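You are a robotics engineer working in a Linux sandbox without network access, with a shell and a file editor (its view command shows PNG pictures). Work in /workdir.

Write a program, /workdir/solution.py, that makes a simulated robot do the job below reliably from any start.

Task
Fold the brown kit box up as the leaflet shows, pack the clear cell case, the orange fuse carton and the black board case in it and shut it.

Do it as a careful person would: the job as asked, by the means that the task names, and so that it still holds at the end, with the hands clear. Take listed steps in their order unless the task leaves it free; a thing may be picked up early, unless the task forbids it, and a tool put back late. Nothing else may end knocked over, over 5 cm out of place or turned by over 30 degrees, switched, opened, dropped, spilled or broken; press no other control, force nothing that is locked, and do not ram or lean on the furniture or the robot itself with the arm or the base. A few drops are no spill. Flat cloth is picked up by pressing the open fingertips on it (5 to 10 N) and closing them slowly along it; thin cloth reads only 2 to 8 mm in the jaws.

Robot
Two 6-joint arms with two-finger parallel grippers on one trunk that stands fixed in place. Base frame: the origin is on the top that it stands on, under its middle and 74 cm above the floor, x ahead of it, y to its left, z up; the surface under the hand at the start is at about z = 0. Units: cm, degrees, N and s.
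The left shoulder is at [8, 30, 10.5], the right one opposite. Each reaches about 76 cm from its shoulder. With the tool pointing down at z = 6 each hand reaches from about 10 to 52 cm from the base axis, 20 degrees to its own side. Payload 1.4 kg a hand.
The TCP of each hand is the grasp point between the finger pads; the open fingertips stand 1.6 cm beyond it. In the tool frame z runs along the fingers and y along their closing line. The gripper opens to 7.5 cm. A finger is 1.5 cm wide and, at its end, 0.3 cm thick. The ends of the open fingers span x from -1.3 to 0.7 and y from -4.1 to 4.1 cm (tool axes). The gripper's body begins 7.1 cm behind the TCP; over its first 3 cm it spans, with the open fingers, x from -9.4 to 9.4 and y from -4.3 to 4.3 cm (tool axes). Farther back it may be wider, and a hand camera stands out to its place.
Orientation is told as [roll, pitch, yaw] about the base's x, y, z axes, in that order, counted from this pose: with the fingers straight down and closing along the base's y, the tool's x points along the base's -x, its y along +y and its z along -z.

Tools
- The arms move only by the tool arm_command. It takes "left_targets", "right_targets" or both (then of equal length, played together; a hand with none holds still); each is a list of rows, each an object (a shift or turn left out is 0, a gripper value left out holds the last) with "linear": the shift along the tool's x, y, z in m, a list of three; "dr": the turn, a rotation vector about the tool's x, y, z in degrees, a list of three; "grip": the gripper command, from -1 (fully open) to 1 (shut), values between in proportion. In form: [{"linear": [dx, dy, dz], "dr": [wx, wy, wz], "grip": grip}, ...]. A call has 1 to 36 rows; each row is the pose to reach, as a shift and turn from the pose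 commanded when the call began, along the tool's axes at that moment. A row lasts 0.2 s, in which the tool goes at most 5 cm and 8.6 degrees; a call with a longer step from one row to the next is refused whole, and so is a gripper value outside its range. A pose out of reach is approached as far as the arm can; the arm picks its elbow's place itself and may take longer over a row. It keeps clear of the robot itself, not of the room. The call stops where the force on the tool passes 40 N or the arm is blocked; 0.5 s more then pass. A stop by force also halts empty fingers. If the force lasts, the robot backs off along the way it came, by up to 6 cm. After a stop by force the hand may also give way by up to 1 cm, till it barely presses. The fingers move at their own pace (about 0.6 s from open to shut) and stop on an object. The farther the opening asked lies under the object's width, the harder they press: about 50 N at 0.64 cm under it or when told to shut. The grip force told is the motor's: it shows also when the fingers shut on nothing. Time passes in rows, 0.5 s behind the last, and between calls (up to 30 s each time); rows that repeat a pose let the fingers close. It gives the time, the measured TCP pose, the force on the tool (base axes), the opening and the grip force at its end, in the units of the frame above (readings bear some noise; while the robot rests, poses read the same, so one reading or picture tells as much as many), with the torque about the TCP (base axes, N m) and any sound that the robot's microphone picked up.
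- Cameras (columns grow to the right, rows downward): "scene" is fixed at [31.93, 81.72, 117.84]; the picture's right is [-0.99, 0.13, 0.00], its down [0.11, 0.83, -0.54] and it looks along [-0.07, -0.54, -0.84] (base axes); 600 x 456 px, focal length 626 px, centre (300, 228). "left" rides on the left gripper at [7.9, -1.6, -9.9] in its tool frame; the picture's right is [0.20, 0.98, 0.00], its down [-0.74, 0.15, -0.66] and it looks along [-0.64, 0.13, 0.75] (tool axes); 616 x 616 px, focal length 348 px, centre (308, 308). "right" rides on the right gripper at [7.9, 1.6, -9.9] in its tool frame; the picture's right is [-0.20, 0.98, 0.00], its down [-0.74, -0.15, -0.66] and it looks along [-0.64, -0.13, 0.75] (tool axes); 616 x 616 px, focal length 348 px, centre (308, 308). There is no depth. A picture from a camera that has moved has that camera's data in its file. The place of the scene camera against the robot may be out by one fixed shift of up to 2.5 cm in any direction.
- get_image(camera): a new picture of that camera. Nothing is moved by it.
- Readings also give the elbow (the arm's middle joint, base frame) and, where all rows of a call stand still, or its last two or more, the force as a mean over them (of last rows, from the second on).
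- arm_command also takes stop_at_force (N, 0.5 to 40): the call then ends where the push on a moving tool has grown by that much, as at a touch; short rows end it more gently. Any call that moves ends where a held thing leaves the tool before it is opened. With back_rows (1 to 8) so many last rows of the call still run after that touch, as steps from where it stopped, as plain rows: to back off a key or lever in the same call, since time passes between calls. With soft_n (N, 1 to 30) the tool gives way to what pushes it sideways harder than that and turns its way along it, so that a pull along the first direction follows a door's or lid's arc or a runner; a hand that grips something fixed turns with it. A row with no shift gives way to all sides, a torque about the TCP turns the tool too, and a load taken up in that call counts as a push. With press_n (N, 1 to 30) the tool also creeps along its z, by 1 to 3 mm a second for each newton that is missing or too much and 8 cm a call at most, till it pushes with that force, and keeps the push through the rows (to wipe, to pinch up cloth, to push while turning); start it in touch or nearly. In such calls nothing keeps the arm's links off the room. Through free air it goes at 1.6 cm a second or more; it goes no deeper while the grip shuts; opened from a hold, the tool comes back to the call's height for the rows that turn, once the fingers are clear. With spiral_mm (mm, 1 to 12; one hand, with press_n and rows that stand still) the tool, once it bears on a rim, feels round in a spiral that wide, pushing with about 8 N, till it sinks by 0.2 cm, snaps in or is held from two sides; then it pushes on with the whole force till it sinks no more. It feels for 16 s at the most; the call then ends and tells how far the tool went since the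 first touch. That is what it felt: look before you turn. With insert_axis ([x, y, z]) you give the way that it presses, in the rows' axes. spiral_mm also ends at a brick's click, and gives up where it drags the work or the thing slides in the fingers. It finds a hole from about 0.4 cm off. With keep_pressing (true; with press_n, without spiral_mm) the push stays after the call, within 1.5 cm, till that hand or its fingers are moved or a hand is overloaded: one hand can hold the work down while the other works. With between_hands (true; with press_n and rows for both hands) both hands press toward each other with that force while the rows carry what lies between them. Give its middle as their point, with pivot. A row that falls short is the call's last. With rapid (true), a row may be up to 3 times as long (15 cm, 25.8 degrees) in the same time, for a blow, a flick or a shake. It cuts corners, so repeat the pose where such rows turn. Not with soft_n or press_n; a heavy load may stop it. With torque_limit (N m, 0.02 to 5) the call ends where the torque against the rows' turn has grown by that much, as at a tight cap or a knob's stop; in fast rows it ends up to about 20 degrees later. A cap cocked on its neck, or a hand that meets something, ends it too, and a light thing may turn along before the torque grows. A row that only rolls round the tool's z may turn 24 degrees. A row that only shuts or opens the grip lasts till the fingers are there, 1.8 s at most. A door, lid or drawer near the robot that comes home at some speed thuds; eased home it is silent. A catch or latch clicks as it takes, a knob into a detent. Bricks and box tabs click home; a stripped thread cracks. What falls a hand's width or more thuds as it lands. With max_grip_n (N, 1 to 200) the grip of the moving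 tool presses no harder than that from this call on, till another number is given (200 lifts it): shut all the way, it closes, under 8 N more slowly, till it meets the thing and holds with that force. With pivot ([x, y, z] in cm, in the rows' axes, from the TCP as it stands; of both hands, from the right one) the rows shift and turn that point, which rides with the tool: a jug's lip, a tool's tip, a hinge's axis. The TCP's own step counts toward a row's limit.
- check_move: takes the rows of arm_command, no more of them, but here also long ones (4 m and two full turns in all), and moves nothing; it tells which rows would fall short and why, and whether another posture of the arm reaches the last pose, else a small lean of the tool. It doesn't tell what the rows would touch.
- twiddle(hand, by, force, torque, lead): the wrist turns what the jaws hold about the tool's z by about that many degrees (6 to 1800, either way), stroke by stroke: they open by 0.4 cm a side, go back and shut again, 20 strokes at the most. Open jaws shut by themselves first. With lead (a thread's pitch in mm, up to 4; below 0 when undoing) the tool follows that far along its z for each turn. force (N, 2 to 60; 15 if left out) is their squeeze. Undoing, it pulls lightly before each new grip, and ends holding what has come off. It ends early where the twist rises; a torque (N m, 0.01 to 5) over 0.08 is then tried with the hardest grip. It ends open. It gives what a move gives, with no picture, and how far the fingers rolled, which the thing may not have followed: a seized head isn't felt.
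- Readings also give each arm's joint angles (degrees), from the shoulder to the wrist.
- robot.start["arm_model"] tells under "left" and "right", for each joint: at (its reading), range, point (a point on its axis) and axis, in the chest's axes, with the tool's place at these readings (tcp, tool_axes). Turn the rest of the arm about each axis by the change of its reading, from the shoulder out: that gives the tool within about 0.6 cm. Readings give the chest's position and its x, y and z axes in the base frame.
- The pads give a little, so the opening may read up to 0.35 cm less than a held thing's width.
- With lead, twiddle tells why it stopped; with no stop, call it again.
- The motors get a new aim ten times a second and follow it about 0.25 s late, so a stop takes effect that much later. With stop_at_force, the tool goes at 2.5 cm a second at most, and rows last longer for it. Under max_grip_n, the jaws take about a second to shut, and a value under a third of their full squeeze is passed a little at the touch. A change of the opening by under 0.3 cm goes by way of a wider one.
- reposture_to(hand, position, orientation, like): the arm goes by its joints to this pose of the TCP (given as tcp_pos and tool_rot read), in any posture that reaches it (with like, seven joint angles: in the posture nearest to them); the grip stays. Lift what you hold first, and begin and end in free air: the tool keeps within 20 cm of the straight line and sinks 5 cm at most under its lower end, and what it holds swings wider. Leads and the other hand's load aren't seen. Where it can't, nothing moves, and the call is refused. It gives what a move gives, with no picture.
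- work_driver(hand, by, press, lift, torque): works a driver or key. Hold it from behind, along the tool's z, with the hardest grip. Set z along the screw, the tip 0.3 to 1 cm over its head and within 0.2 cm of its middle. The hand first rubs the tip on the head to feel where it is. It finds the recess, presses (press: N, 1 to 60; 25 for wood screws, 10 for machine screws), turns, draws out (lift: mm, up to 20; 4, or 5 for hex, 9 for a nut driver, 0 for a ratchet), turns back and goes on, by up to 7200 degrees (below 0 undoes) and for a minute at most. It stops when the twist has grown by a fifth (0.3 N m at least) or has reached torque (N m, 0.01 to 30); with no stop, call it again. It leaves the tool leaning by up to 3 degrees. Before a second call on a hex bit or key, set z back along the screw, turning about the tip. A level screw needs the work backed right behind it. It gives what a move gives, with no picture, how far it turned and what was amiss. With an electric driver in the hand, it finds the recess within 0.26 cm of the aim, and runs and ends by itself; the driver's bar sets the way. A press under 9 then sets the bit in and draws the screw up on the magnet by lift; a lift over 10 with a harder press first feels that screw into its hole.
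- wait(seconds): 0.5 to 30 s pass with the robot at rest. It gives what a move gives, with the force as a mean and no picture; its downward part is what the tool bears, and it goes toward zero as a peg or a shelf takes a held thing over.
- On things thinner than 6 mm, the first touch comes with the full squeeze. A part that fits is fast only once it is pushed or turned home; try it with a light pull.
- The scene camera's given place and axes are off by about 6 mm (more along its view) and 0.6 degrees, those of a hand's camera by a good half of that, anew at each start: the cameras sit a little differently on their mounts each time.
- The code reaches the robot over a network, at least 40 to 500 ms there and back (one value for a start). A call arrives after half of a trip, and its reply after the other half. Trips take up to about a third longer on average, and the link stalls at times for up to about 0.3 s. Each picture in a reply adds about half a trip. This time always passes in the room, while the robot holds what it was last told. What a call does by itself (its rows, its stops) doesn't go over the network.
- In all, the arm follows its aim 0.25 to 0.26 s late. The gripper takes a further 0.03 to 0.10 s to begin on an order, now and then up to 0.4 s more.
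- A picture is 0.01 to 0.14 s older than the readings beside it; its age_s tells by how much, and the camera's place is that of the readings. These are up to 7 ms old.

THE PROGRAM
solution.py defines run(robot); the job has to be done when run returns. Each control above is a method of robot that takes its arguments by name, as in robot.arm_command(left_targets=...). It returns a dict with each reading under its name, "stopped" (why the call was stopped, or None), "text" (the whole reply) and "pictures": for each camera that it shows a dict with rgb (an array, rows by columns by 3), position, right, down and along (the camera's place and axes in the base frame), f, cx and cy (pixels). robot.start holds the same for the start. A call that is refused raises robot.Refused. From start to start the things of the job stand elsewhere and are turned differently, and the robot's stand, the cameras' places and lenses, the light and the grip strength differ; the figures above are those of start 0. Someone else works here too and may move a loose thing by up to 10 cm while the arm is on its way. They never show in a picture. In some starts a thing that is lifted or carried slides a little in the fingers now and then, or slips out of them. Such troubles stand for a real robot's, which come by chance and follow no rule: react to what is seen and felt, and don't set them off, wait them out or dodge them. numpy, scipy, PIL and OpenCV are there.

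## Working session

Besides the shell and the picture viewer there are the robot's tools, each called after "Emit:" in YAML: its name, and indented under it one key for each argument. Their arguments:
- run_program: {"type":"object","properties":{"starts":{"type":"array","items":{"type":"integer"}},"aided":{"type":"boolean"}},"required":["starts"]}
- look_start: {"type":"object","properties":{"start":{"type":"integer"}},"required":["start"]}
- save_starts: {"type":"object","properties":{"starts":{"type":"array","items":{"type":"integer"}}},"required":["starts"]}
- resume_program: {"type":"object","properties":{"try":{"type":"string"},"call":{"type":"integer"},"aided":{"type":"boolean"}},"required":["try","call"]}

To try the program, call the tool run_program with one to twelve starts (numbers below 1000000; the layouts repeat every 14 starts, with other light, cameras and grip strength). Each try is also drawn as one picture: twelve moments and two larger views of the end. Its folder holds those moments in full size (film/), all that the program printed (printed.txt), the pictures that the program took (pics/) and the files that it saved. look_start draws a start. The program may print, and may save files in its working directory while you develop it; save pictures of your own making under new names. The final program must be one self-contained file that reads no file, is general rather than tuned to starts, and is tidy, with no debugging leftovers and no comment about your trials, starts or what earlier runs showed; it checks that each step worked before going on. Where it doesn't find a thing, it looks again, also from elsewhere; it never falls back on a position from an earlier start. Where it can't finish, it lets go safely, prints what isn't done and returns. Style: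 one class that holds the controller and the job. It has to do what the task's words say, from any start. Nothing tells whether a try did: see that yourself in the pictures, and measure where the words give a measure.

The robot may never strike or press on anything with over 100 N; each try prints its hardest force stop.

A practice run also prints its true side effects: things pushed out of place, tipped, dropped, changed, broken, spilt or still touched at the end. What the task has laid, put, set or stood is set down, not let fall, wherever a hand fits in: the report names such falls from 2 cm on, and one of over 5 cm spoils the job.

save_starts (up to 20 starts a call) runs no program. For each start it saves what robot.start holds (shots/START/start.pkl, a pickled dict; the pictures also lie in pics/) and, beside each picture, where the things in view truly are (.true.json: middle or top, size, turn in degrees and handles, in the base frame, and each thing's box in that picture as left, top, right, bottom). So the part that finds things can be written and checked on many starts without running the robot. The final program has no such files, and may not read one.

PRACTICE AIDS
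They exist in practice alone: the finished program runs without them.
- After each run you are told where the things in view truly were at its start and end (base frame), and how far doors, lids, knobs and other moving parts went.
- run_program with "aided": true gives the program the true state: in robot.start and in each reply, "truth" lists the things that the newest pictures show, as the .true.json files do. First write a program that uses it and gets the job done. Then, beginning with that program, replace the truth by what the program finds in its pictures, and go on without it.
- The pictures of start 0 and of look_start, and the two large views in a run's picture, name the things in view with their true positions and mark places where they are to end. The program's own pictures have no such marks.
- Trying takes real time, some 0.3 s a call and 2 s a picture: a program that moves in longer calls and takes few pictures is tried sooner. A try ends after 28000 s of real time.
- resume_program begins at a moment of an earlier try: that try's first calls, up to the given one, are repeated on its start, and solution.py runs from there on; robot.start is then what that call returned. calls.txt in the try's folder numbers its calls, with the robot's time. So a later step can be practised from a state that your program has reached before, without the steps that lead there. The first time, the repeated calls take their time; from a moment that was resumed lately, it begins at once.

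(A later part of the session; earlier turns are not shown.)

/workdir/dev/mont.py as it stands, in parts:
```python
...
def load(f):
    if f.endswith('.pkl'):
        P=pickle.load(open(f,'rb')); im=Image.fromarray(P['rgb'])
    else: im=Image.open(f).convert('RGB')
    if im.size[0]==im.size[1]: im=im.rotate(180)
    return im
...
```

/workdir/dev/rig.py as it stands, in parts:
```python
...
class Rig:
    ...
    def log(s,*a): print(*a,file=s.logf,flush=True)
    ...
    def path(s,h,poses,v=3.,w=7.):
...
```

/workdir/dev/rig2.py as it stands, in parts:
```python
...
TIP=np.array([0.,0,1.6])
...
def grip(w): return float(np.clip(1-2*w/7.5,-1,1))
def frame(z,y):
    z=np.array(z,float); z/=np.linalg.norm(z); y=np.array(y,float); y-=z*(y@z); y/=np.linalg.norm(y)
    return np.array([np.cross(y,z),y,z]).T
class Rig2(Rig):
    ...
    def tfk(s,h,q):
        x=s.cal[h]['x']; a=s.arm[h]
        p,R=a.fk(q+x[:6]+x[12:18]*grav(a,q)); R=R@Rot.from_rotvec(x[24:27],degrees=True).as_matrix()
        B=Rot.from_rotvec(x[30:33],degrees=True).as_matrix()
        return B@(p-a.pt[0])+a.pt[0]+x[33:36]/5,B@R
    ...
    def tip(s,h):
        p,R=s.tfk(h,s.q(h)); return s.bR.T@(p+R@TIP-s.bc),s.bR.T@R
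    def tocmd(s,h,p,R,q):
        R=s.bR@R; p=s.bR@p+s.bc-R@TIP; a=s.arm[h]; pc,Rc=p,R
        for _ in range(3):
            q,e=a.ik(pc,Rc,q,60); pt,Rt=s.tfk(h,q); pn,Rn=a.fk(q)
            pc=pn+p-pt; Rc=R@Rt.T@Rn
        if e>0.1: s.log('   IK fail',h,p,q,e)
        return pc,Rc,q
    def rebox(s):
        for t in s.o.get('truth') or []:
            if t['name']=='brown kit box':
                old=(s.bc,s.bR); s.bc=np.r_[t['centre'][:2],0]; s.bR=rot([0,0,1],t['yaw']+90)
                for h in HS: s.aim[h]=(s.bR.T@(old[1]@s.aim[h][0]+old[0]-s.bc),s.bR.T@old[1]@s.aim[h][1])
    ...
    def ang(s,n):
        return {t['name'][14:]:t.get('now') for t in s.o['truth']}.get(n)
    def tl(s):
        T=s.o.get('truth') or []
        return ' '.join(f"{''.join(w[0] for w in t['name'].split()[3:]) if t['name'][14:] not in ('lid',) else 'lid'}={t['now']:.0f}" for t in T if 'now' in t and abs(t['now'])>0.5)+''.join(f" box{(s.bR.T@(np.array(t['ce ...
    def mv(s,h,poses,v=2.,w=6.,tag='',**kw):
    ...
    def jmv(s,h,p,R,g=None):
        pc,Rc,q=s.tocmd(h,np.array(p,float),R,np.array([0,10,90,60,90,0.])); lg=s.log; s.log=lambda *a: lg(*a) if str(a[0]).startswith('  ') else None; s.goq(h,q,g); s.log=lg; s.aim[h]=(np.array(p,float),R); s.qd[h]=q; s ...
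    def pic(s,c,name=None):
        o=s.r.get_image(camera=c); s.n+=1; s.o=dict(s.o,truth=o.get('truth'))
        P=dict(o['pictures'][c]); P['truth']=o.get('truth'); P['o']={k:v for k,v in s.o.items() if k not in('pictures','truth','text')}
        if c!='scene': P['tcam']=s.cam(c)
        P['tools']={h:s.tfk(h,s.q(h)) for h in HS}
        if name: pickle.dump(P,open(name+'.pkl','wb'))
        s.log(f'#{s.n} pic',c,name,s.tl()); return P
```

View /workdir/pics/a.png

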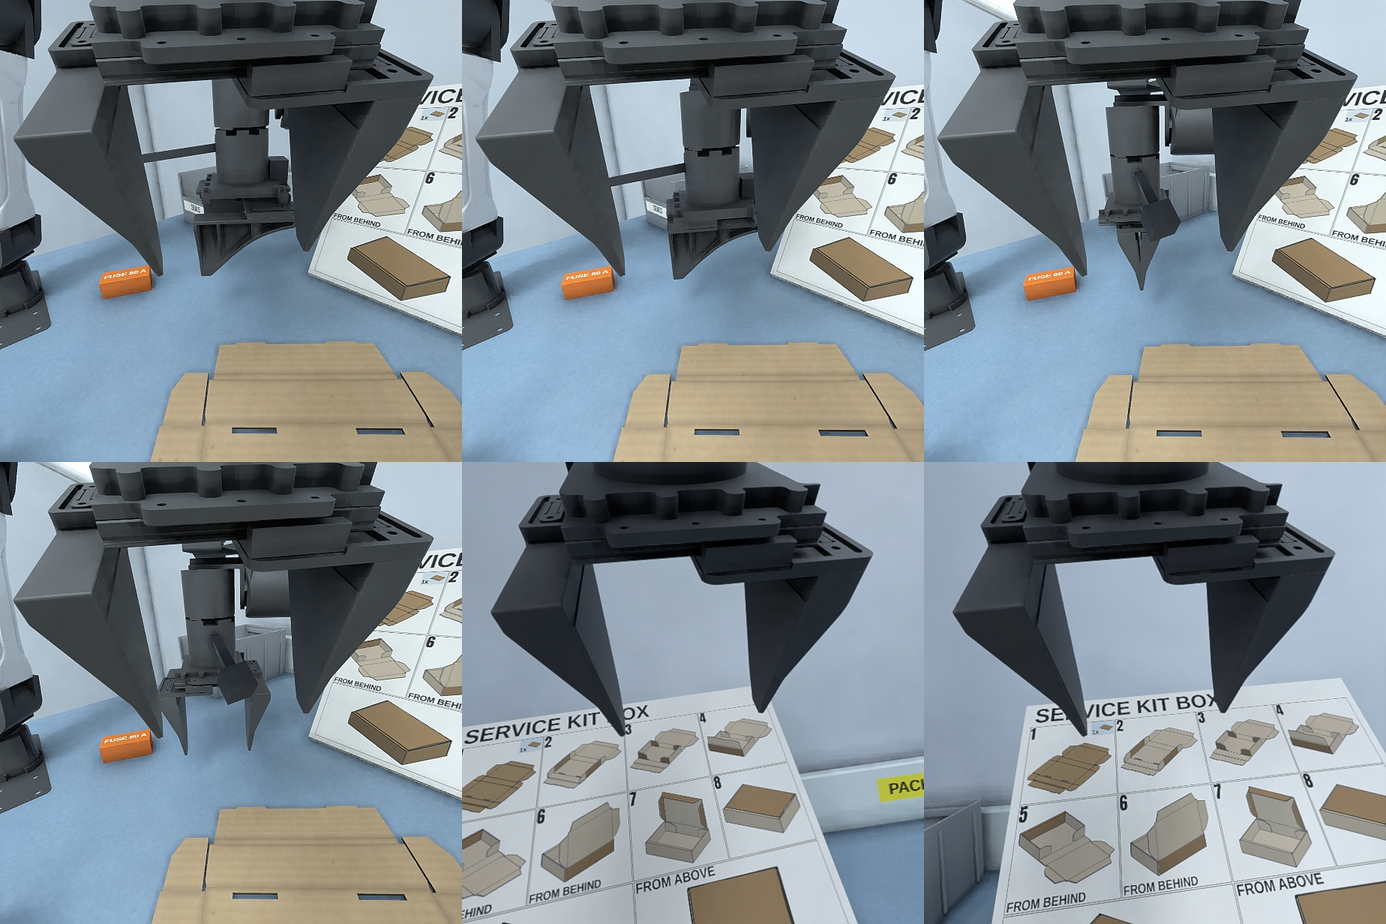

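```bash
cd /workdir
cat > dev/ops.py <<'E'
from rig2 import *
Z=np.array([0,0,1.]); A=lambda *a: np.array(a,float)
def cs(d): return np.cos(np.radians(d)),np.sin(np.radians(d))
def pad(pt,n,tilt,sg,w=7.5,F=(0,0,0),lean=0):
    """inner tip corner of the pushing finger at pt, pad facing n"""
    n=np.array(n,float); c,s=cs(tilt); y=n*c+Z*s; R=rot(y,lean)@frame(-Z*c+n*s,sg*y)
    return (np.array(pt,float)+y*w/2,R,grip(w),np.array(F,float),[0,-sg*w/2,0])
class Ops(Rig2):
    def quiet(s,f,*a):
        lg=s.log; s.log=lambda *a:0; f(*a); s.log=lg
    def best(s,h,cands):
        out=[]
        for k,t in cands.items():
            lg=s.log; s.log=lambda *a:0
            pc,Rc,q=s.tocmd(h,np.array(t[0],float),t[1],np.array([0,10,90,60,90,0.])); s.log=lg
            p,R=s.tfk(h,q); e=np.linalg.norm(s.bR.T@(p+R@TIP-s.bc)-t[0]); r=s.arm[h].rng
            out.append((min((q-r[:,0]).min(),(r[:,1]-q).min(),40)-100*e-abs(q[5])/30,k))
        out.sort(key=lambda x:-x[0]); s.log('   best',h,[(round(a),k) for a,k in out[:3]]); return out[0][1]
    def hold(s,h,p,R,N=22):
        p=np.array(p,float); s.jmv(h,p+[0,0,7],R,1)
        s.mv(h,[(p+[0,0,1.5],R,1),(p+[0,0,.3],R,1),(p+[0,0,.3],R,1,[0,0,-N])],v=1.2,tag='hold')
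    def rise(s,h,z=8):
        p,R=s.aim[h]; s.mv(h,[(p,R),(A(p[0],p[1],z),R)],tag='rise')
    def padpos(s,h,sg,w=7.5):
        p,R=s.tip(h); return p-R@[0,sg*w/2,0]
E
cat > solution.py <<'E'
import sys; sys.path.insert(0,'/workdir/dev')
from ops import *
def side(g,h,sy,name):
    n=A(0,-sy,0); H=A(0,9.15*sy,.15); L=3.88
    def arc(a,r,dz=0): c,s=cs(a); return H-n*c*r+Z*(s*r+dz)
    def rad(a): c,s=cs(a); return -n*c+Z*s
    def tan(a): c,s=cs(a); return n*s+Z*c
    sg=g.best(h,{k:pad(arc(0,L),n,8,k) for k in (1,-1)})
    P=lambda pt,t=8,F=(0,0,0): pad(pt,n,t,sg,7.5,F)
    g.jmv(h,*P(arc(0,L+1,7))[:3])
    g.mv(h,[P(arc(0,L+.6,.5)),P(arc(0,L+.5,-.15),8,-Z)],v=1.5,tag='down')
    g.mv(h,[P(arc(0,L,-.15),8,12*n-Z)],v=.5,tag='in')
    for a in (15,25,35,45):
        g.mv(h,[P(arc(a,L,-.1),8,-12*rad(a)+2*tan(a))],v=.5,tag=f'up{a}'); g.log('     pad',g.padpos(h,sg))
        if g.ang(name)<a-15: break
    g.mv(h,[P(arc(a,L+.3,-.1)),P(arc(a,L+1.2,-.1)),P(arc(0,L+1,.1))],v=1.5,tag='off')
    a0=g.ang(name)
    if a0<8: return False
    g.mv(h,[P(arc(a0,L,-.8),8,3*n),P(arc(45,L,-.9),8,3*n)],v=.7,tag='s2'); g.log('     pad',g.padpos(h,sg))
    for a in (60,75,90,100,110,120):
        g.mv(h,[P(arc(a,2.9)-tan(a)*.15,8,3*tan(a))],v=.7,tag=f'push{a}'); g.log('     pad',g.padpos(h,sg))
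        g.mv(h,[P(arc(a-35,3.1)-tan(a)*.15)],v=1,tag='back')
        if g.ang(name)>87: break
    g.mv(h,[P(arc(60,4))]); g.rise(h); return True
def run(robot):
    g=Ops(robot); B=g.bR.T
    g.quiet(g.goj,'left',[28,30,18],[0,-15,0]); g.quiet(g.goj,'right',[28,-30,16],[0,-10,0],-1); g.quiet(g.goj,'left',[26,14,14],[0,0,-30],1)
    g.hold('left',[0,-4,0],B@rpy([0,-30,-65]))
    g.pic('left'); g.rebox()
    if not side(g,'right',1,'left side'): return
    g.pic('right','p9'); g.pic('left','p9l')
    g.o=g.r.wait(seconds=10); g.log(g.tl())
    g.o=g.r.wait(seconds=30); g.log(g.tl())
E
```

```text
(no output)
```

Emit:
run_program:
  starts: [9]
  aided: true

```text
start 9: the program ran to its end; ended at 25 s after 12 calls; force stops 0; side effects: kit box is still touched; picture: runs/011_start9/film.png
truly, at the start (base frame, cm): brown kit box middle [20.9, -14.1, 0.2], turned 139.0 degrees; clear cell case middle [0.9, -11.5, 1.2], turned 148.0 degrees; brown kit box inside top [20.8, -14.3, 0.3], turned 139.0 degrees; orange fuse carton middle [20.2, 21.5, 1.4], turned -114.0 degrees; black board case middle [10.8, -47.2, 1.1], turned 38.0 degrees; parts bin middle [53.5, 35.0, 6.3], turned -90.0 degrees; brown kit box left side middle [29.2, -21.5, 0.2], turned to 0.0 degrees (shut 90.0, open 0.0); brown kit box left front ear middle [34.8, -15.1, 0.2], turned to 0.0 degrees (shut 90.0, open 0.0); brown kit box left back ear middle [23.7, -27.7, 0.2], turned to 0.0 degrees (shut 90.0, open 0.0); leaflet middle [54.7, -15.6, 13.3], turned -85.0 degrees; brown kit box left lid wing middle [17.6, -33.2, 0.2], turned to 0.0 degrees (shut 90.0, open 0.0); brown kit box front wall middle [26.4, -7.8, 0.2], turned to -0.0 degrees (shut 90.0, open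 0.0); brown kit box back wall middle [15.3, -20.4, 0.2], turned to -0.0 degrees (shut 90.0, open 0.0); brown kit box wall top middle [27.9, -6.1, 0.2], turned to -0.0 degrees (shut 90.0, open 0.0); brown kit box inner wall middle [29.4, -4.4, 0.2], turned to 0.0 degrees (shut 90.0, open 0.0); brown kit box lid middle [10.2, -26.3, 0.2], turned to -0.0 degrees (shut 90.0, open 0.0)
truly, at the end (base frame, cm): brown kit box middle [20.8, -14.1, 0.2], turned 139.0 degrees; clear cell case middle [0.9, -11.5, 1.2], turned 148.0 degrees; brown kit box inside top [20.7, -14.2, 0.3], turned 139.0 degrees; orange fuse carton middle [20.2, 21.5, 1.4], turned -114.0 degrees; black board case middle [10.8, -47.2, 1.1], turned 38.0 degrees; brown kit box left side middle [29.2, -21.4, 0.2], turned to 0.0 degrees (shut 90.0, open 0.0); brown kit box right side middle [12.5, -6.8, 0.2], turned to 0.1 degrees (shut 90.0, open 0.0); brown kit box left front ear middle [34.8, -15.0, 0.2], turned to -0.0 degrees (shut 90.0, open 0.0); brown kit box left back ear middle [23.7, -27.7, 0.2], turned to 0.0 degrees (shut 90.0, open 0.0); brown kit box front wall middle [26.4, -7.8, 0.2], turned to 0.0 degrees (shut 90.0, open 0.0); brown kit box right front ear middle [18.1, -0.4, 0.2], turned to 0.0 degrees (shut 90.0, open 0.0); brown kit box back wall middle [15.3, -20.4, 0.2], turned to 0.1 degrees (shut 90.0, open 0.0); brown kit box right back ear middle [7.0, -13.0, 0.2], turned to 0.1 degrees (shut 90.0, open 0.0); brown kit box wall top middle [27.9, -6.1, 0.2], turned to -0.0 degrees (shut 90.0, open 0.0); brown kit box inner wall middle [29.4, -4.4, 0.2], turned to -0.0 degrees (shut 90.0, open 0.0); brown kit box left lid wing middle [17.6, -33.2, 0.2], turned to -0.0 degrees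 (shut 90.0, open 0.0)
truly, parts that move: brown kit box left side turns from 90 (shut) to 0 (open) degrees: 0 at the start, 0 to 7.3 on the way, 0 at the end; brown kit box left front ear turns from 90 (shut) to 0 (open) degrees: 0 at the start, 0 to 0 on the way, -0 at the end; brown kit box left back ear turns from 90 (shut) to 0 (open) degrees: 0 at the start, 0 to 0 on the way, 0 at the end; brown kit box left lid wing turns from 90 (shut) to 0 (open) degrees: 0 at the start, 0 to 0 on the way, -0 at the end; brown kit box front wall turns from 90 (shut) to 0 (open) degrees: -0 at the start, -0 to -0 on the way, 0 at the end; brown kit box back wall turns from 90 (shut) to 0 (open) degrees: -0 at the start, -0 to 0.1 on the way, 0.1 at the end; brown kit box wall top turns from 90 (shut) to 0 (open) degrees: -0 at the start, -0 to -0 on the way, -0 at the end; brown kit box inner wall turns from 90 (shut) to 0 (open) degrees: 0 at the start, 0 to 0 on the way, -0 at the end
```

```bash
cd /workdir; d=$(ls -d runs/* | tail -1); cut -c1-150 $d/log.txt
```

```text
#5 hold l tip[-0.3  -5.07 -0.59] err[-0.3 -1.1 -0.9] F[-0.7  0.8 21.8] w0.0 |  box[-0.   0.   0.2] 0 0
#6 pic left None  box[-0.   0.   0.2] 0 0
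   best right [(27, 1), (-196, -1)]
#8 down r tip[0.07 9.93 0.47] err[ 0.1  0.1 -0.1] F[ 3.6 -0.7  3.9] w7.5 |  box[0.  0.  0.2] 0 0
#9 in r tip[0.27 8.72 0.66] err[ 0.3 -0.6  0.1] F[-3.5 13.4  2.4] w7.5 |  box[0.  0.  0.2] 0 0
#10 up15 r tip[0.27 8.72 1.19] err[ 0.3 -0.5 -0.4] F[ 0.7 13.2 -3.2] w7.5 | ls=7 box[0.  0.  0.2] 0 0
     pad [ 0.3  12.41  0.56]
#11 up25 r tip[0.54 5.52 2.18] err[ 0.5 -3.4 -0. ] F[-4.3  3.1  0.4] w7.5 |  box[ 0.1 -0.1  0.2] 0 0
     pad [0.61 9.11 1.13]
#12 off r tip[-0.07 10.2   0.81] err[-0.1 -0.1  0. ] F[-0.4 -1.1  3.9] w7.5 |  box[ 0.1 -0.1  0.2] 0 0
```

```bash
cd /workdir; cat > solution.py <<'E'
import sys; sys.path.insert(0,'/workdir/dev')
from ops import *
def run(robot):
    g=Ops(robot); B=g.bR.T
    g.quiet(g.goj,'left',[28,30,18],[0,-15,0]); g.quiet(g.goj,'right',[28,-30,16],[0,-10,0],-1); g.quiet(g.goj,'left',[26,14,14],[0,0,-30],1)
    g.hold('left',[0,-4,0],B@rpy([0,-30,-65]))
    g.quiet(g.pic,'left'); h='right'; n=A(0,-1,0); sg=1; name='left side'; lg=g.log
    for k,(tilt,N,dn,lean) in enumerate(((8,12,1,0),(8,12,6,0),(3,12,4,0),(16,12,4,0),(30,12,4,0),(8,6,4,0),(8,18,4,0),(8,12,4,20),(8,12,4,-20))):
        g.log=lambda *a: lg(*a) if 'IK' in str(a[0]) else 0
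        g.rebox(); P=lambda y,z,F=(0,0,0): pad(A(0,y,z),n,tilt,sg,7.5,F,lean)
        g.jmv(h,*P(14,4)[:3])
        g.mv(h,[P(13.7,.6),P(13.6,0,-dn*Z)],v=1.5); z0=g.padpos(h,sg)[2]
        g.mv(h,[P(13.03,0,N*n-dn*Z),P(13.03,0,N*n-dn*Z)],v=.5); p0=g.padpos(h,sg)
        if k<5: g.pic(h,f'a{k}')
        g.mv(h,[P(13.03,0,N*n),P(12.9,1.0,N*n+Z)],v=.5); out=[f'{g.ang(name):.1f}@{g.padpos(h,sg)[2]:.2f}']
        if k<5: g.pic(h,f'b{k}')
        for t in (1,2,4,8):
            if g.ang(name)<2: break
            g.o=g.r.wait(seconds=t); out.append(f'{g.ang(name):.1f}@{g.padpos(h,sg)[2]:.2f}')
        lg((tilt,N,dn,lean),f'z0 {z0:.2f}',p0,*out,g.F(h)@g.bR)
        g.mv(h,[P(13,1.0),P(14,1.0),P(14,3)]); lg('    ',g.tl())
E
```

```text
(no output)
```

Emit:
run_program:
  starts: [9]
  aided: true

```text
start 9: the program ran to its end; ended at 179 s after 82 calls; force stops 0; side effects: kit box is still touched; picture: runs/012_start9/film.png
truly, at the start (base frame, cm): brown kit box middle [20.9, -14.1, 0.2], turned 139.0 degrees; clear cell case middle [0.9, -11.5, 1.2], turned 148.0 degrees; brown kit box inside top [20.8, -14.3, 0.3], turned 139.0 degrees; orange fuse carton middle [20.2, 21.5, 1.4], turned -114.0 degrees; black board case middle [10.8, -47.2, 1.1], turned 38.0 degrees; parts bin middle [53.5, 35.0, 6.3], turned -90.0 degrees; brown kit box left side middle [29.2, -21.5, 0.2], turned to 0.0 degrees (shut 90.0, open 0.0); brown kit box left front ear middle [34.8, -15.1, 0.2], turned to 0.0 degrees (shut 90.0, open 0.0); brown kit box left back ear middle [23.7, -27.7, 0.2], turned to 0.0 degrees (shut 90.0, open 0.0); leaflet middle [54.7, -15.6, 13.3], turned -85.0 degrees; brown kit box left lid wing middle [17.6, -33.2, 0.2],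 turned to 0.0 degrees (shut 90.0, open 0.0); brown kit box front wall middle [26.4, -7.8, 0.2], turned to -0.0 degrees (shut 90.0, open 0.0); brown kit box back wall middle [15.3, -20.4, 0.2], turned to -0.0 degrees (shut 90.0, open 0.0); brown kit box wall top middle [27.9, -6.1, 0.2], turned to -0.0 degrees (shut 90.0, open 0.0); brown kit box inner wall middle [29.4, -4.4, 0.2], turned to 0.0 degrees (shut 90.0, open 0.0); brown kit box lid middle [10.2, -26.3, 0.2], turned to -0.0 degrees (shut 90.0, open 0.0)
truly, at the end (base frame, cm): brown kit box middle [20.3, -13.7, 0.2], turned 138.0 degrees; clear cell case middle [0.9, -11.5, 1.2], turned 148.0 degrees; brown kit box inside top [20.2, -13.8, 0.3], turned 138.0 degrees; orange fuse carton middle [20.2, 21.5, 1.4], turned -114.0 degrees; black board case middle [10.8, -47.2, 1.1], turned 38.0 degrees; brown kit box left side middle [28.5, -21.2, 0.2], turned to 0.7 degrees (shut 90.0, open 0.0); brown kit box right side middle [12.0, -6.3, 0.2], turned to 0.1 degrees (shut 90.0, open 0.0); brown kit box left back ear middle [22.9, -27.3, 0.2], turned to 0.2 degrees (shut 90.0, open 0.0); brown kit box front wall middle [25.9, -7.5, 0.2], turned to 0.0 degrees (shut 90.0, open 0.0); brown kit box left front ear middle [34.2, -14.8, 0.2], turned to 0.1 degrees (shut 90.0, open 0.0); brown kit box back wall middle [14.7, -19.9, 0.2], turned to 0.1 degrees (shut 90.0, open 0.0); brown kit box right front ear middle [17.7, 0.0, 0.2], turned to 0.0 degrees (shut 90.0, open 0.0); brown kit box right back ear middle [6.5, -12.5, 0.2], turned to 0.2 degrees (shut 90.0, open 0.0); brown kit box wall top middle [27.4, -5.8, 0.2], turned to -0.0 degrees (shut 90.0, open 0.0); brown kit box inner wall middle [28.9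, -4.1, 0.2], turned to -0.0 degrees (shut 90.0, open 0.0); brown kit box left lid wing middle [16.8, -32.7, 0.2], turned to -0.0 degrees (shut 90.0, open 0.0)
truly, parts that move: brown kit box left side turns from 90 (shut) to 0 (open) degrees: 0 at the start, -0.1 to 11.9 on the way, 0.7 at the end; brown kit box left front ear turns from 90 (shut) to 0 (open) degrees: 0 at the start, 0 to 0.1 on the way, 0.1 at the end; brown kit box left back ear turns from 90 (shut) to 0 (open) degrees: 0 at the start, 0 to 0.2 on the way, 0.2 at the end; brown kit box left lid wing turns from 90 (shut) to 0 (open) degrees: 0 at the start, 0 to 0 on the way, -0 at the end; brown kit box front wall turns from 90 (shut) to 0 (open) degrees: -0 at the start, -0 to -0 on the way, 0 at the end; brown kit box back wall turns from 90 (shut) to 0 (open) degrees: -0 at the start, -0 to 0.1 on the way, 0.1 at the end; brown kit box wall top turns from 90 (shut) to 0 (open) degrees: -0 at the start, -0 to -0 on the way, -0 at the end; brown kit box inner wall turns from 90 (shut) to 0 (open) degrees: 0 at the start, 0 to 0 on the way, -0 at the end
```

```bash
cd /workdir; d=$(ls -d runs/* | tail -1); cut -c1-150 $d/log.txt; python3 - <<E
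import pickle,numpy as np
from PIL import Image
W=Image.new('RGB',(5*300,600))
for r,c in enumerate('ab'):
  for k in range(5):
    P=pickle.load(open('$d/%s%d.pkl'%(c,k),'rb')); cam,R=P['tcam']; p,T=P['tools']['right']; w=p+T@[0,-3.75,1.5]; d=(w-cam)@R; u=P['cx']+P['f']*d[0]/d[2]; v=P['cy']+P['f']*d[1]/d[2]
    W.paste(Image.fromarray(P['rgb']).crop((int(u-37),int(v-37),int(u+38),int(v+38))).rotate(180).resize((300,300),Image.BICUBIC),(300*k,300*r))
W.save('pics/a.png')
E
```

```text
#5 hold l tip[-0.32 -5.03 -0.55] err[-0.3 -1.  -0.9] F[-1.3 -0.7 21.6] w0.0 |  box[-0.   0.   0.2] 0 0
(8, 12, 1, 0) z0 0.01 [ 0.37 12.44  0.03] 9.5@0.70 10.0@0.71 10.3@0.72 10.7@0.80 10.8@0.81 [-0.08 11.06 -2.5 ]
      box[ 0.1 -0.2  0.2] 0 0
(8, 12, 6, 0) z0 -0.06 [ 0.12 12.48  0.02] 10.6@0.79 10.8@0.78 0.0@1.55 [-2.4   2.15 -1.  ]
      box[0.  0.  0.2] 0 0
(3, 12, 4, 0) z0 -0.04 [ 0.13 12.43 -0.05] 10.4@0.72 10.6@0.73 10.9@0.73 11.3@0.77 11.9@0.82 [-0.89 10.62 -3.4 ]
      box[-0.  -0.1  0.2] -1 0
(16, 12, 4, 0) z0 0.02 [-0.01 12.43  0.11] 9.2@0.76 9.4@0.77 9.7@0.78 0.0@2.22 [-4.27  3.55  0.5 ]
      box[ 0.1 -0.1  0.2] 0 0
(30, 12, 4, 0) z0 0.08 [-0.25 12.51  0.2 ] 0.2@2.86 [-2.82  2.98 -0.5 ]
      box[0.  0.  0.2] 0 0
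(8, 6, 4, 0) z0 0.20 [ 0.49 12.41  0.29] 0.0@1.41 [ 1.24  0.71 -3.5 ]
      box[0.  0.  0.2] 0 0
(8, 18, 4, 0) z0 0.22 [1.6  6.53 0.48] 0.0@0.49 [-0.23 11.91 -5.6 ]
      box[0.  0.  0.2] 0 0
(8, 12, 4, 20) z0 0.14 [-0.24 12.43  0.27] 6.7@0.79 7.0@0.79 7.3@0.82 7.7@0.82 8.2@0.90 [ 0.22 10.96 -2.  ]
      box[-0.  -0.1  0.2] 0 0
(8, 12, 4, -20) z0 0.16 [ 0.64 12.46  0.11] 7.5@0.65 7.8@0.65 8.0@0.65 8.2@0.68 8.6@0.71 [ 1.1  11.48 -3.5 ]
     ls=1 box[-0.  -0.1  0.2] 0 0
```

View /workdir/pics/a.png

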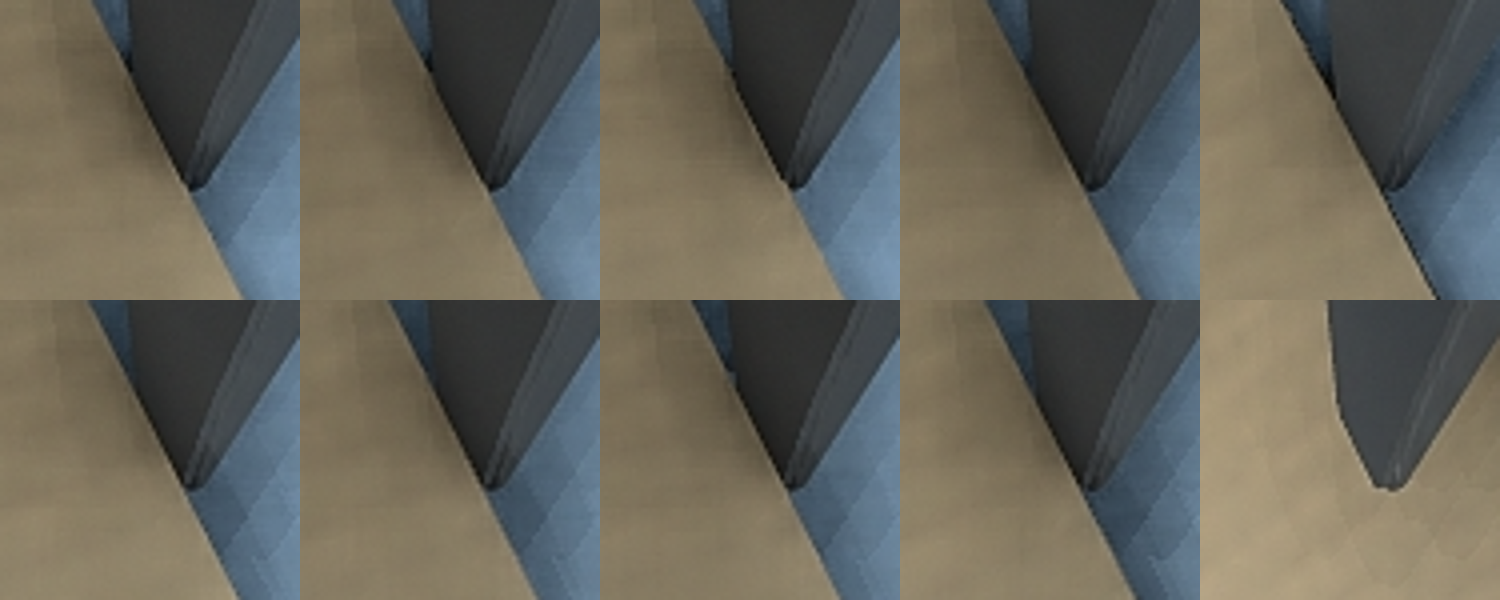

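```bash
cd /workdir
cat > solution.py <<'E'
import sys; sys.path.insert(0,'/workdir/dev')
from ops import *
def side(g,h,sy,name,X,N):
    n=A(0,-sy,0); H=A(X,9.15*sy,.15); L=3.68
    def arc(a,r,dz=0): c,s=cs(a); return H-n*c*r+Z*(s*r+dz)
    def rad(a): c,s=cs(a); return -n*c+Z*s
    def tan(a): c,s=cs(a); return n*s+Z*c
    sg=g.best(h,{k:pad(arc(0,L),n,3,k) for k in (1,-1)})
    P=lambda pt,F=(0,0,0),t=3: pad(pt,n,t,sg,7.5,F)
    g.jmv(h,*P(arc(0,L+1,7))[:3])
    g.mv(h,[P(arc(0,L+.7,.5)),P(arc(0,L+.6,-.15),-7*Z)],v=1.5,tag='down')
    g.mv(h,[P(arc(0,L,-.15),(N+2)*n-7*Z),P(arc(0,L,-.15),N*n)],v=.5,tag='in')
    for a in (15,25,35,45,55):
        g.mv(h,[P(arc(a,L+.05,-.1),-N*rad(a-10)+1*tan(a))],v=.5,tag=f'up{a}'); g.log('     pad',g.padpos(h,sg))
        if g.ang(name)<a-30: break
    g.mv(h,[P(arc(a,L+.3,-.1)),P(arc(a,L+1.2,-.1)),P(arc(0,L+1.5,.3))],v=1.5,tag='off')
    a0=g.ang(name)
    if a0<8: return False
    H[0]=3; L=3.88
    g.mv(h,[P(arc(0,L+1,.3)),P(arc(a0,L,-.8),3*n),P(arc(45,L,-.9),3*n)],v=.7,tag='s2'); g.log('     pad',g.padpos(h,sg))
    for a in (60,75,90,100,110,120):
        g.mv(h,[P(arc(a,2.9)-tan(a)*.15,3*tan(a))],v=.7,tag=f'push{a}'); g.log('     pad',g.padpos(h,sg))
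        g.mv(h,[P(arc(a-35,3.1)-tan(a)*.15)],v=1,tag='back')
        if g.ang(name)>87: break
    g.mv(h,[P(arc(60,4))]); g.rise(h); return True
def run(robot):
    g=Ops(robot); B=g.bR.T
    g.quiet(g.goj,'left',[28,30,18],[0,-15,0]); g.quiet(g.goj,'right',[28,-30,16],[0,-10,0],-1); g.quiet(g.goj,'left',[26,14,14],[0,0,-30],1)
    g.hold('left',[5.3,-4,0],B@rpy([0,-30,-65]),20)
    g.pic('left'); g.rebox()
    if not side(g,'right',1,'left side',8.0,9): return
    g.pic('right','p9'); g.pic('left','p9l')
    g.o=g.r.wait(seconds=10); g.log(g.tl())
    g.o=g.r.wait(seconds=30); g.log(g.tl())
E
```

```text
(no output)
```

Emit:
run_program:
  starts: [9]
  aided: true

```text
start 9: the program ran to its end; ended at 23 s after 13 calls; force stops 0; side effects: kit box is still touched; kit box left back ear is still touched; picture: runs/013_start9/film.png
truly, at the start (base frame, cm): brown kit box middle [20.9, -14.1, 0.2], turned 139.0 degrees; clear cell case middle [0.9, -11.5, 1.2], turned 148.0 degrees; brown kit box inside top [20.8, -14.3, 0.3], turned 139.0 degrees; orange fuse carton middle [20.2, 21.5, 1.4], turned -114.0 degrees; black board case middle [10.8, -47.2, 1.1], turned 38.0 degrees; parts bin middle [53.5, 35.0, 6.3], turned -90.0 degrees; brown kit box left side middle [29.2, -21.5, 0.2], turned to 0.0 degrees (shut 90.0, open 0.0); brown kit box left front ear middle [34.8, -15.1, 0.2], turned to 0.0 degrees (shut 90.0, open 0.0); brown kit box left back ear middle [23.7, -27.7, 0.2], turned to 0.0 degrees (shut 90.0, open 0.0); leaflet middle [54.7, -15.6, 13.3], turned -85.0 degrees; brown kit box left lid wing middle [17.6, -33.2, 0.2], turned to 0.0 degrees (shut 90.0, open 0.0); brown kit box front wall middle [26.4, -7.8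, 0.2], turned to -0.0 degrees (shut 90.0, open 0.0); brown kit box back wall middle [15.3, -20.4, 0.2], turned to -0.0 degrees (shut 90.0, open 0.0); brown kit box wall top middle [27.9, -6.1, 0.2], turned to -0.0 degrees (shut 90.0, open 0.0); brown kit box inner wall middle [29.4, -4.4, 0.2], turned to 0.0 degrees (shut 90.0, open 0.0); brown kit box lid middle [10.2, -26.3, 0.2], turned to -0.0 degrees (shut 90.0, open 0.0)
truly, at the end (base frame, cm): brown kit box middle [20.7, -14.2, 0.2], turned 138.0 degrees; clear cell case middle [0.9, -11.5, 1.2], turned 148.0 degrees; brown kit box inside top [20.6, -14.3, 0.3], turned 138.0 degrees; orange fuse carton middle [20.2, 21.5, 1.4], turned -114.0 degrees; black board case middle [10.8, -47.2, 1.1], turned 38.0 degrees; brown kit box left back ear middle [23.4, -27.7, 0.1], turned to -0.0 degrees (shut 90.0, open 0.0); brown kit box back wall middle [15.1, -20.4, 0.2], turned to 0.1 degrees (shut 90.0, open 0.0); brown kit box right back ear middle [6.9, -12.9, 0.2], turned to 0.1 degrees (shut 90.0, open 0.0); brown kit box right side middle [12.5, -6.7, 0.2], turned to 0.1 degrees (shut 90.0, open 0.0); brown kit box left lid wing middle [17.2, -33.2, 0.2], turned to -0.0 degrees (shut 90.0, open 0.0); brown kit box lid middle [9.9, -26.2, 0.2], turned to -0.0 degrees (shut 90.0, open 0.0); brown kit box left side middle [29.0, -21.6, 0.2], turned to 0.0 degrees (shut 90.0, open 0.0); brown kit box right lid wing middle [2.2, -19.6, 0.2], turned to -0.0 degrees (shut 90.0, open 0.0); brown kit box front wall middle [26.3, -7.9, 0.2], turned to -0.0 degrees (shut 90.0, open 0.0); brown kit box right front ear middle [18.2, -0.4, 0.2], turned to -0.0 degrees (shut 90.0, open 0.0); brown kit box lid flap middle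 [4.9, -31.7, 0.2], turned to -0.0 degrees (shut 90.0, open 0.0)
truly, parts that move: brown kit box left side turns from 90 (shut) to 0 (open) degrees: 0 at the start, 0 to 0 on the way, 0 at the end; brown kit box left front ear turns from 90 (shut) to 0 (open) degrees: 0 at the start, 0 to 0 on the way, -0 at the end; brown kit box left back ear turns from 90 (shut) to 0 (open) degrees: 0 at the start, -0.1 to 0 on the way, -0 at the end; brown kit box left lid wing turns from 90 (shut) to 0 (open) degrees: 0 at the start, 0 to 0 on the way, -0 at the end; brown kit box front wall turns from 90 (shut) to 0 (open) degrees: -0 at the start, -0 to -0 on the way, -0 at the end; brown kit box back wall turns from 90 (shut) to 0 (open) degrees: -0 at the start, -0 to 0.1 on the way, 0.1 at the end; brown kit box wall top turns from 90 (shut) to 0 (open) degrees: -0 at the start, -0 to -0 on the way, -0 at the end; brown kit box inner wall turns from 90 (shut) to 0 (open) degrees: 0 at the start, 0 to 0 on the way, -0 at the end
```

```bash
cd /workdir; d=$(ls -d runs/* | tail -1); cut -c1-150 $d/log.txt
```

```text
     None ["left hand out of reach, approached as far as the arm can: row 9 (row 9: the arm would meet the robot's body; short by 0.4 cm and 1.0 degre
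#5 hold l tip[ 5.24 -4.42  0.32] err[-0.1 -0.4  0. ] F[ 2.   3.8 10.4] w0.0 |  box[-0.   0.   0.2] 0 0
#6 pic left None  box[-0.   0.   0.2] 0 0
   best right [(31, 1), (-105, -1)]
#8 down r tip[7.95 9.65 0.11] err[-0.1 -0.  -0.1] F[1.  0.2 7.8] w7.5 |  box[0.  0.  0.2] 0 0
     None ["right hand out of reach, approached as far as the arm can: row 4 (row 4: the arm would meet the robot's body; short by 1.1 cm and 3.0 degr
#9 in r tip[8.07 8.61 0.22] err[ 0.1 -0.5  0. ] F[-1.5  8.5  8. ] w7.5 |  box[0.  0.  0.2] 0 0
     None ["right hand out of reach, approached as far as the arm can: row 1 (row 1: the arm would meet the robot's body; short by 1.4 cm and 3.0 degr
#10 up15 r tip[8.07 8.61 0.22] err[ 0.1 -0.4 -1. ] F[-2.1  8.8  8.5] w7.5 |  box[0.  0.  0.2] 0 0
     pad [ 8.08 12.35 -0.07]
     None ["right hand out of reach, approached as far as the arm can: row 1 (row 1: the arm would meet the robot's body; short by 1.5 cm and 4.0 degr
#11 up25 r tip[8.07 8.61 0.22] err[ 0.1 -0.2 -1.6] F[-1.3 10.8  8.3] w7.5 |  box[0.  0.  0.2] 0 0
     pad [ 8.08 12.35 -0.07]
     None ["right hand out of reach, approached as far as the arm can: row 1 (row 1: the arm would meet the robot's body; short by 1.2 cm and 3.0 degr
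#12 up35 r tip[8.07 8.61 0.22] err[ 0.1  0.1 -2.2] F[-2.2 10.4  8.7] w7.5 |  box[0.  0.  0.2] 0 0
     pad [ 8.08 12.35 -0.07]
#13 off r tip[9.59 6.29 0.98] err[ 1.6 -4.3  0.3] F[-1.6 -2.  15.8] w7.42 |  box[ 0.2 -0.1  0.2] -1 0
```

```bash
cd /workdir
cat >> dev/ops.py <<'E'
    def hold2(s,h,p,d,lean=40,N=20):
        d=np.array(d,float); c,sn=cs(lean); z=d*sn-Z*c; y=d*c+Z*sn
        k=s.best(h,{k:(A(*p),frame(z,k*y)) for k in (1,-1)}); s.hold(h,p,frame(z,k*y),N)
E
python3 - <<'E'
s=open('/workdir/solution.py').read()
s=s.replace("g.hold('left',[5.3,-4,0],B@rpy([0,-30,-65]),20)","g.hold2('left',[5.3,-4,0],[0,1,0])").replace("'right',[28,-30,16],[0,-10,0],-1)","'right',[28,-30,16],[0,-10,0],-1); g.quiet(g.goj,'right',[26,-42,14],[0,-10,-30],-1)")
open('/workdir/solution.py','w').write(s)
E
```

```text
(no output)
```

Emit:
run_program:
  starts: [9]
  aided: true

```text
start 9: the program ran to its end; ended at 30 s after 14 calls; force stops 0; side effects: none; picture: runs/014_start9/film.png
truly, at the start (base frame, cm): brown kit box middle [20.9, -14.1, 0.2], turned 139.0 degrees; clear cell case middle [0.9, -11.5, 1.2], turned 148.0 degrees; brown kit box inside top [20.8, -14.3, 0.3], turned 139.0 degrees; orange fuse carton middle [20.2, 21.5, 1.4], turned -114.0 degrees; black board case middle [10.8, -47.2, 1.1], turned 38.0 degrees; parts bin middle [53.5, 35.0, 6.3], turned -90.0 degrees; brown kit box left side middle [29.2, -21.5, 0.2], turned to 0.0 degrees (shut 90.0, open 0.0); brown kit box left front ear middle [34.8, -15.1, 0.2], turned to 0.0 degrees (shut 90.0, open 0.0); brown kit box left back ear middle [23.7, -27.7, 0.2], turned to 0.0 degrees (shut 90.0, open 0.0); leaflet middle [54.7, -15.6, 13.3], turned -85.0 degrees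; brown kit box left lid wing middle [17.6, -33.2, 0.2], turned to 0.0 degrees (shut 90.0, open 0.0); brown kit box front wall middle [26.4, -7.8, 0.2], turned to -0.0 degrees (shut 90.0, open 0.0); brown kit box back wall middle [15.3, -20.4, 0.2], turned to -0.0 degrees (shut 90.0, open 0.0); brown kit box wall top middle [27.9, -6.1, 0.2], turned to -0.0 degrees (shut 90.0, open 0.0); brown kit box inner wall middle [29.4, -4.4, 0.2], turned to 0.0 degrees (shut 90.0, open 0.0); brown kit box lid middle [10.2, -26.3, 0.2], turned to -0.0 degrees (shut 90.0, open 0.0)
truly, at the end (base frame, cm): brown kit box middle [18.7, -12.7, 0.2], turned 135.0 degrees; clear cell case middle [0.0, -10.8, 1.2], turned 145.0 degrees; brown kit box inside top [18.6, -12.8, 0.3], turned 135.0 degrees; orange fuse carton middle [20.2, 21.5, 1.4], turned -114.0 degrees; black board case middle [10.8, -47.2, 1.1], turned 38.0 degrees; brown kit box left back ear middle [20.8, -26.4, 0.2], turned to 0.2 degrees (shut 90.0, open 0.0); brown kit box back wall middle [12.8, -18.6, 0.2], turned to -0.1 degrees (shut 90.0, open 0.0); brown kit box left lid wing middle [14.4, -31.5, 0.2], turned to 0.0 degrees (shut 90.0, open 0.0); brown kit box left side middle [26.6, -20.5, 0.2], turned to -0.1 degrees (shut 90.0, open 0.0); brown kit box right back ear middle [5.0, -10.8, 0.2], turned to 0.1 degrees (shut 90.0, open 0.0); brown kit box right side middle [10.8, -4.9, 0.2], turned to 0.0 degrees (shut 90.0, open 0.0); brown kit box lid middle [7.3, -24.2, 0.2], turned to 0.0 degrees (shut 90.0, open 0.0); brown kit box front wall middle [24.6, -6.7, 0.2], turned to 0.0 degrees (shut 90.0, open 0.0); brown kit box right lid wing middle [-0.1, -17.3, 0.2], turned to -0.0 degrees (shut 90.0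, open 0.0); brown kit box wall top middle [26.2, -5.1, 0.2], turned to 0.0 degrees (shut 90.0, open 0.0); brown kit box right front ear middle [16.8, 1.2, 0.2], turned to 0.0 degrees (shut 90.0, open 0.0)
truly, parts that move: brown kit box left side turns from 90 (shut) to 0 (open) degrees: 0 at the start, -0.1 to 0 on the way, -0.1 at the end; brown kit box left front ear turns from 90 (shut) to 0 (open) degrees: 0 at the start, 0 to 0 on the way, 0 at the end; brown kit box left back ear turns from 90 (shut) to 0 (open) degrees: 0 at the start, 0 to 0.2 on the way, 0.2 at the end; brown kit box left lid wing turns from 90 (shut) to 0 (open) degrees: 0 at the start, 0 to 0 on the way, 0 at the end; brown kit box front wall turns from 90 (shut) to 0 (open) degrees: -0 at the start, -0 to -0 on the way, 0 at the end; brown kit box back wall turns from 90 (shut) to 0 (open) degrees: -0 at the start, -0.1 to -0 on the way, -0.1 at the end; brown kit box wall top turns from 90 (shut) to 0 (open) degrees: -0 at the start, -0 to -0 on the way, 0 at the end; brown kit box inner wall turns from 90 (shut) to 0 (open) degrees: 0 at the start, 0 to 0 on the way, 0 at the end
```

```bash
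cd /workdir; d=$(ls -d runs/* | tail -1); cut -c1-150 $d/log.txt
```

```text
   best left [(38, 1), (-75, -1)]
     None ["left hand out of reach, approached as far as the arm can: row 6 (row 6: the arm would meet the robot's body; short by 0.4 cm and 0.0 degre
#6 hold l tip[ 5.4  -4.01  0.88] err[ 0.1 -0.   0.6] F[1.5 1.9 1.2] w0.0 |  box[-0.   0.   0.2] 0 0
#7 pic left None  box[-0.   0.   0.2] 0 0
   best right [(31, 1), (-105, -1)]
#9 down r tip[7.84 9.58 0.14] err[-0.2 -0.1 -0.1] F[-0.4  1.8  7.1] w7.5 |  box[0.  0.  0.2] 0 0
     None ["right hand out of reach, approached as far as the arm can: row 4 (row 4: the arm would meet the robot's body; short by 1.2 cm and 3.0 degr
#10 in r tip[8.08 8.76 0.2 ] err[ 0.1 -0.3  0. ] F[-2.  10.1  8.1] w7.5 |  box[0.  0.  0.2] 0 0
     None ["right hand out of reach, approached as far as the arm can: row 1 (row 1: the arm would meet the robot's body; short by 1.5 cm and 3.0 degr
#11 up15 r tip[8.06 8.74 0.2 ] err[ 0.1 -0.3 -1. ] F[-2.4 10.6  7.6] w7.5 |  box[0.  0.  0.2] 0 0
     pad [ 8.06 12.48 -0.07]
     None ["right hand out of reach, approached as far as the arm can: row 1 (row 1: the arm would meet the robot's body; short by 1.5 cm and 4.0 degr
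#12 up25 r tip[8.06 8.74 0.2 ] err[ 0.1 -0.  -1.6] F[-1.6 11.   7.7] w7.5 |  box[0.  0.  0.2] 0 0
     pad [ 8.06 12.48 -0.07]
     None ["right hand out of reach, approached as far as the arm can: row 1 (row 1: the arm would meet the robot's body; short by 1.2 cm and 3.0 degr
#13 up35 r tip[8.06 8.74 0.2 ] err[ 0.1  0.3 -2.2] F[-0.8 10.4  7.6] w7.5 |  box[0.  0.  0.2] 0 0
     pad [ 8.06 12.48 -0.07]
#14 off r tip[9.59 6.31 0.8 ] err[ 1.6 -4.3  0.2] F[-2.7 -2.6 14.5] w7.45 |  box[ 0.4 -2.6  0.2] -4 0
```

```bash
cd /workdir
sed -i 's/\[5.3,-4,0\]/[-5,-3,0]/; s/,8.0,9)/,-8.2,9)/; s/H\[0\]=3/H[0]=-3/' solution.py
```

```text
(no output)
```

Emit:
run_program:
  starts: [9]
  aided: true

```text
start 9: the program ran to its end; ended at 31 s after 14 calls; force stops 0; side effects: kit box is still touched; picture: runs/015_start9/film.png
truly, at the start (base frame, cm): brown kit box middle [20.9, -14.1, 0.2], turned 139.0 degrees; clear cell case middle [0.9, -11.5, 1.2], turned 148.0 degrees; brown kit box inside top [20.8, -14.3, 0.3], turned 139.0 degrees; orange fuse carton middle [20.2, 21.5, 1.4], turned -114.0 degrees; black board case middle [10.8, -47.2, 1.1], turned 38.0 degrees; parts bin middle [53.5, 35.0, 6.3], turned -90.0 degrees; brown kit box left side middle [29.2, -21.5, 0.2], turned to 0.0 degrees (shut 90.0, open 0.0); brown kit box left front ear middle [34.8, -15.1, 0.2], turned to 0.0 degrees (shut 90.0, open 0.0); brown kit box left back ear middle [23.7, -27.7, 0.2], turned to 0.0 degrees (shut 90.0, open 0.0); leaflet middle [54.7, -15.6, 13.3], turned -85.0 degrees; brown kit box left lid wing middle [17.6, -33.2, 0.2], turned to 0.0 degrees (shut 90.0, open 0.0); brown kit box front wall middle [26.4, -7.8, 0.2], turned to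 -0.0 degrees (shut 90.0, open 0.0); brown kit box back wall middle [15.3, -20.4, 0.2], turned to -0.0 degrees (shut 90.0, open 0.0); brown kit box wall top middle [27.9, -6.1, 0.2], turned to -0.0 degrees (shut 90.0, open 0.0); brown kit box inner wall middle [29.4, -4.4, 0.2], turned to 0.0 degrees (shut 90.0, open 0.0); brown kit box lid middle [10.2, -26.3, 0.2], turned to -0.0 degrees (shut 90.0, open 0.0)
truly, at the end (base frame, cm): brown kit box middle [20.9, -14.1, 0.2], turned 139.0 degrees; clear cell case middle [0.9, -11.5, 1.2], turned 148.0 degrees; orange fuse carton middle [20.2, 21.5, 1.4], turned -114.0 degrees; black board case middle [10.8, -47.2, 1.1], turned 38.0 degrees; brown kit box left front ear middle [34.8, -15.0, 0.2], turned to 0.8 degrees (shut 90.0, open 0.0); brown kit box front wall middle [26.4, -7.8, 0.2], turned to 0.0 degrees (shut 90.0, open 0.0); brown kit box wall top middle [27.9, -6.1, 0.2], turned to -0.0 degrees (shut 90.0, open 0.0); brown kit box right front ear middle [18.1, -0.4, 0.2], turned to 0.0 degrees (shut 90.0, open 0.0); brown kit box left side middle [29.2, -21.4, 0.2], turned to 0.8 degrees (shut 90.0, open 0.0); brown kit box inner wall middle [29.4, -4.4, 0.2], turned to -0.0 degrees (shut 90.0, open 0.0); brown kit box right side middle [12.5, -6.8, 0.2], turned to 0.0 degrees (shut 90.0, open 0.0); brown kit box back wall middle [15.3, -20.4, 0.2], turned to 0.0 degrees (shut 90.0, open 0.0); brown kit box right back ear middle [7.1, -13.1, 0.2], turned to 0.0 degrees (shut 90.0, open 0.0); brown kit box left back ear middle [23.7, -27.7, 0.2], turned to -0.0 degrees (shut 90.0, open 0.0); leaflet middle [54.7, -15.6, 13.3], turned -85.0 degrees; brown kit box lid middle [10.2, -26.3, 0.2], turned to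 -0.0 degrees (shut 90.0, open 0.0)
truly, parts that move: brown kit box left side turns from 90 (shut) to 0 (open) degrees: 0 at the start, 0 to 4.1 on the way, 0.8 at the end; brown kit box left front ear turns from 90 (shut) to 0 (open) degrees: 0 at the start, 0 to 2.3 on the way, 0.8 at the end; brown kit box left back ear turns from 90 (shut) to 0 (open) degrees: 0 at the start, 0 to 0 on the way, -0 at the end; brown kit box left lid wing turns from 90 (shut) to 0 (open) degrees: 0 at the start, 0 to 0 on the way, -0 at the end; brown kit box front wall turns from 90 (shut) to 0 (open) degrees: -0 at the start, -0 to -0 on the way, 0 at the end; brown kit box back wall turns from 90 (shut) to 0 (open) degrees: -0 at the start, -0 to -0 on the way, 0 at the end; brown kit box wall top turns from 90 (shut) to 0 (open) degrees: -0 at the start, -0 to -0 on the way, -0 at the end; brown kit box inner wall turns from 90 (shut) to 0 (open) degrees: 0 at the start, 0 to 0 on the way, -0 at the end
```

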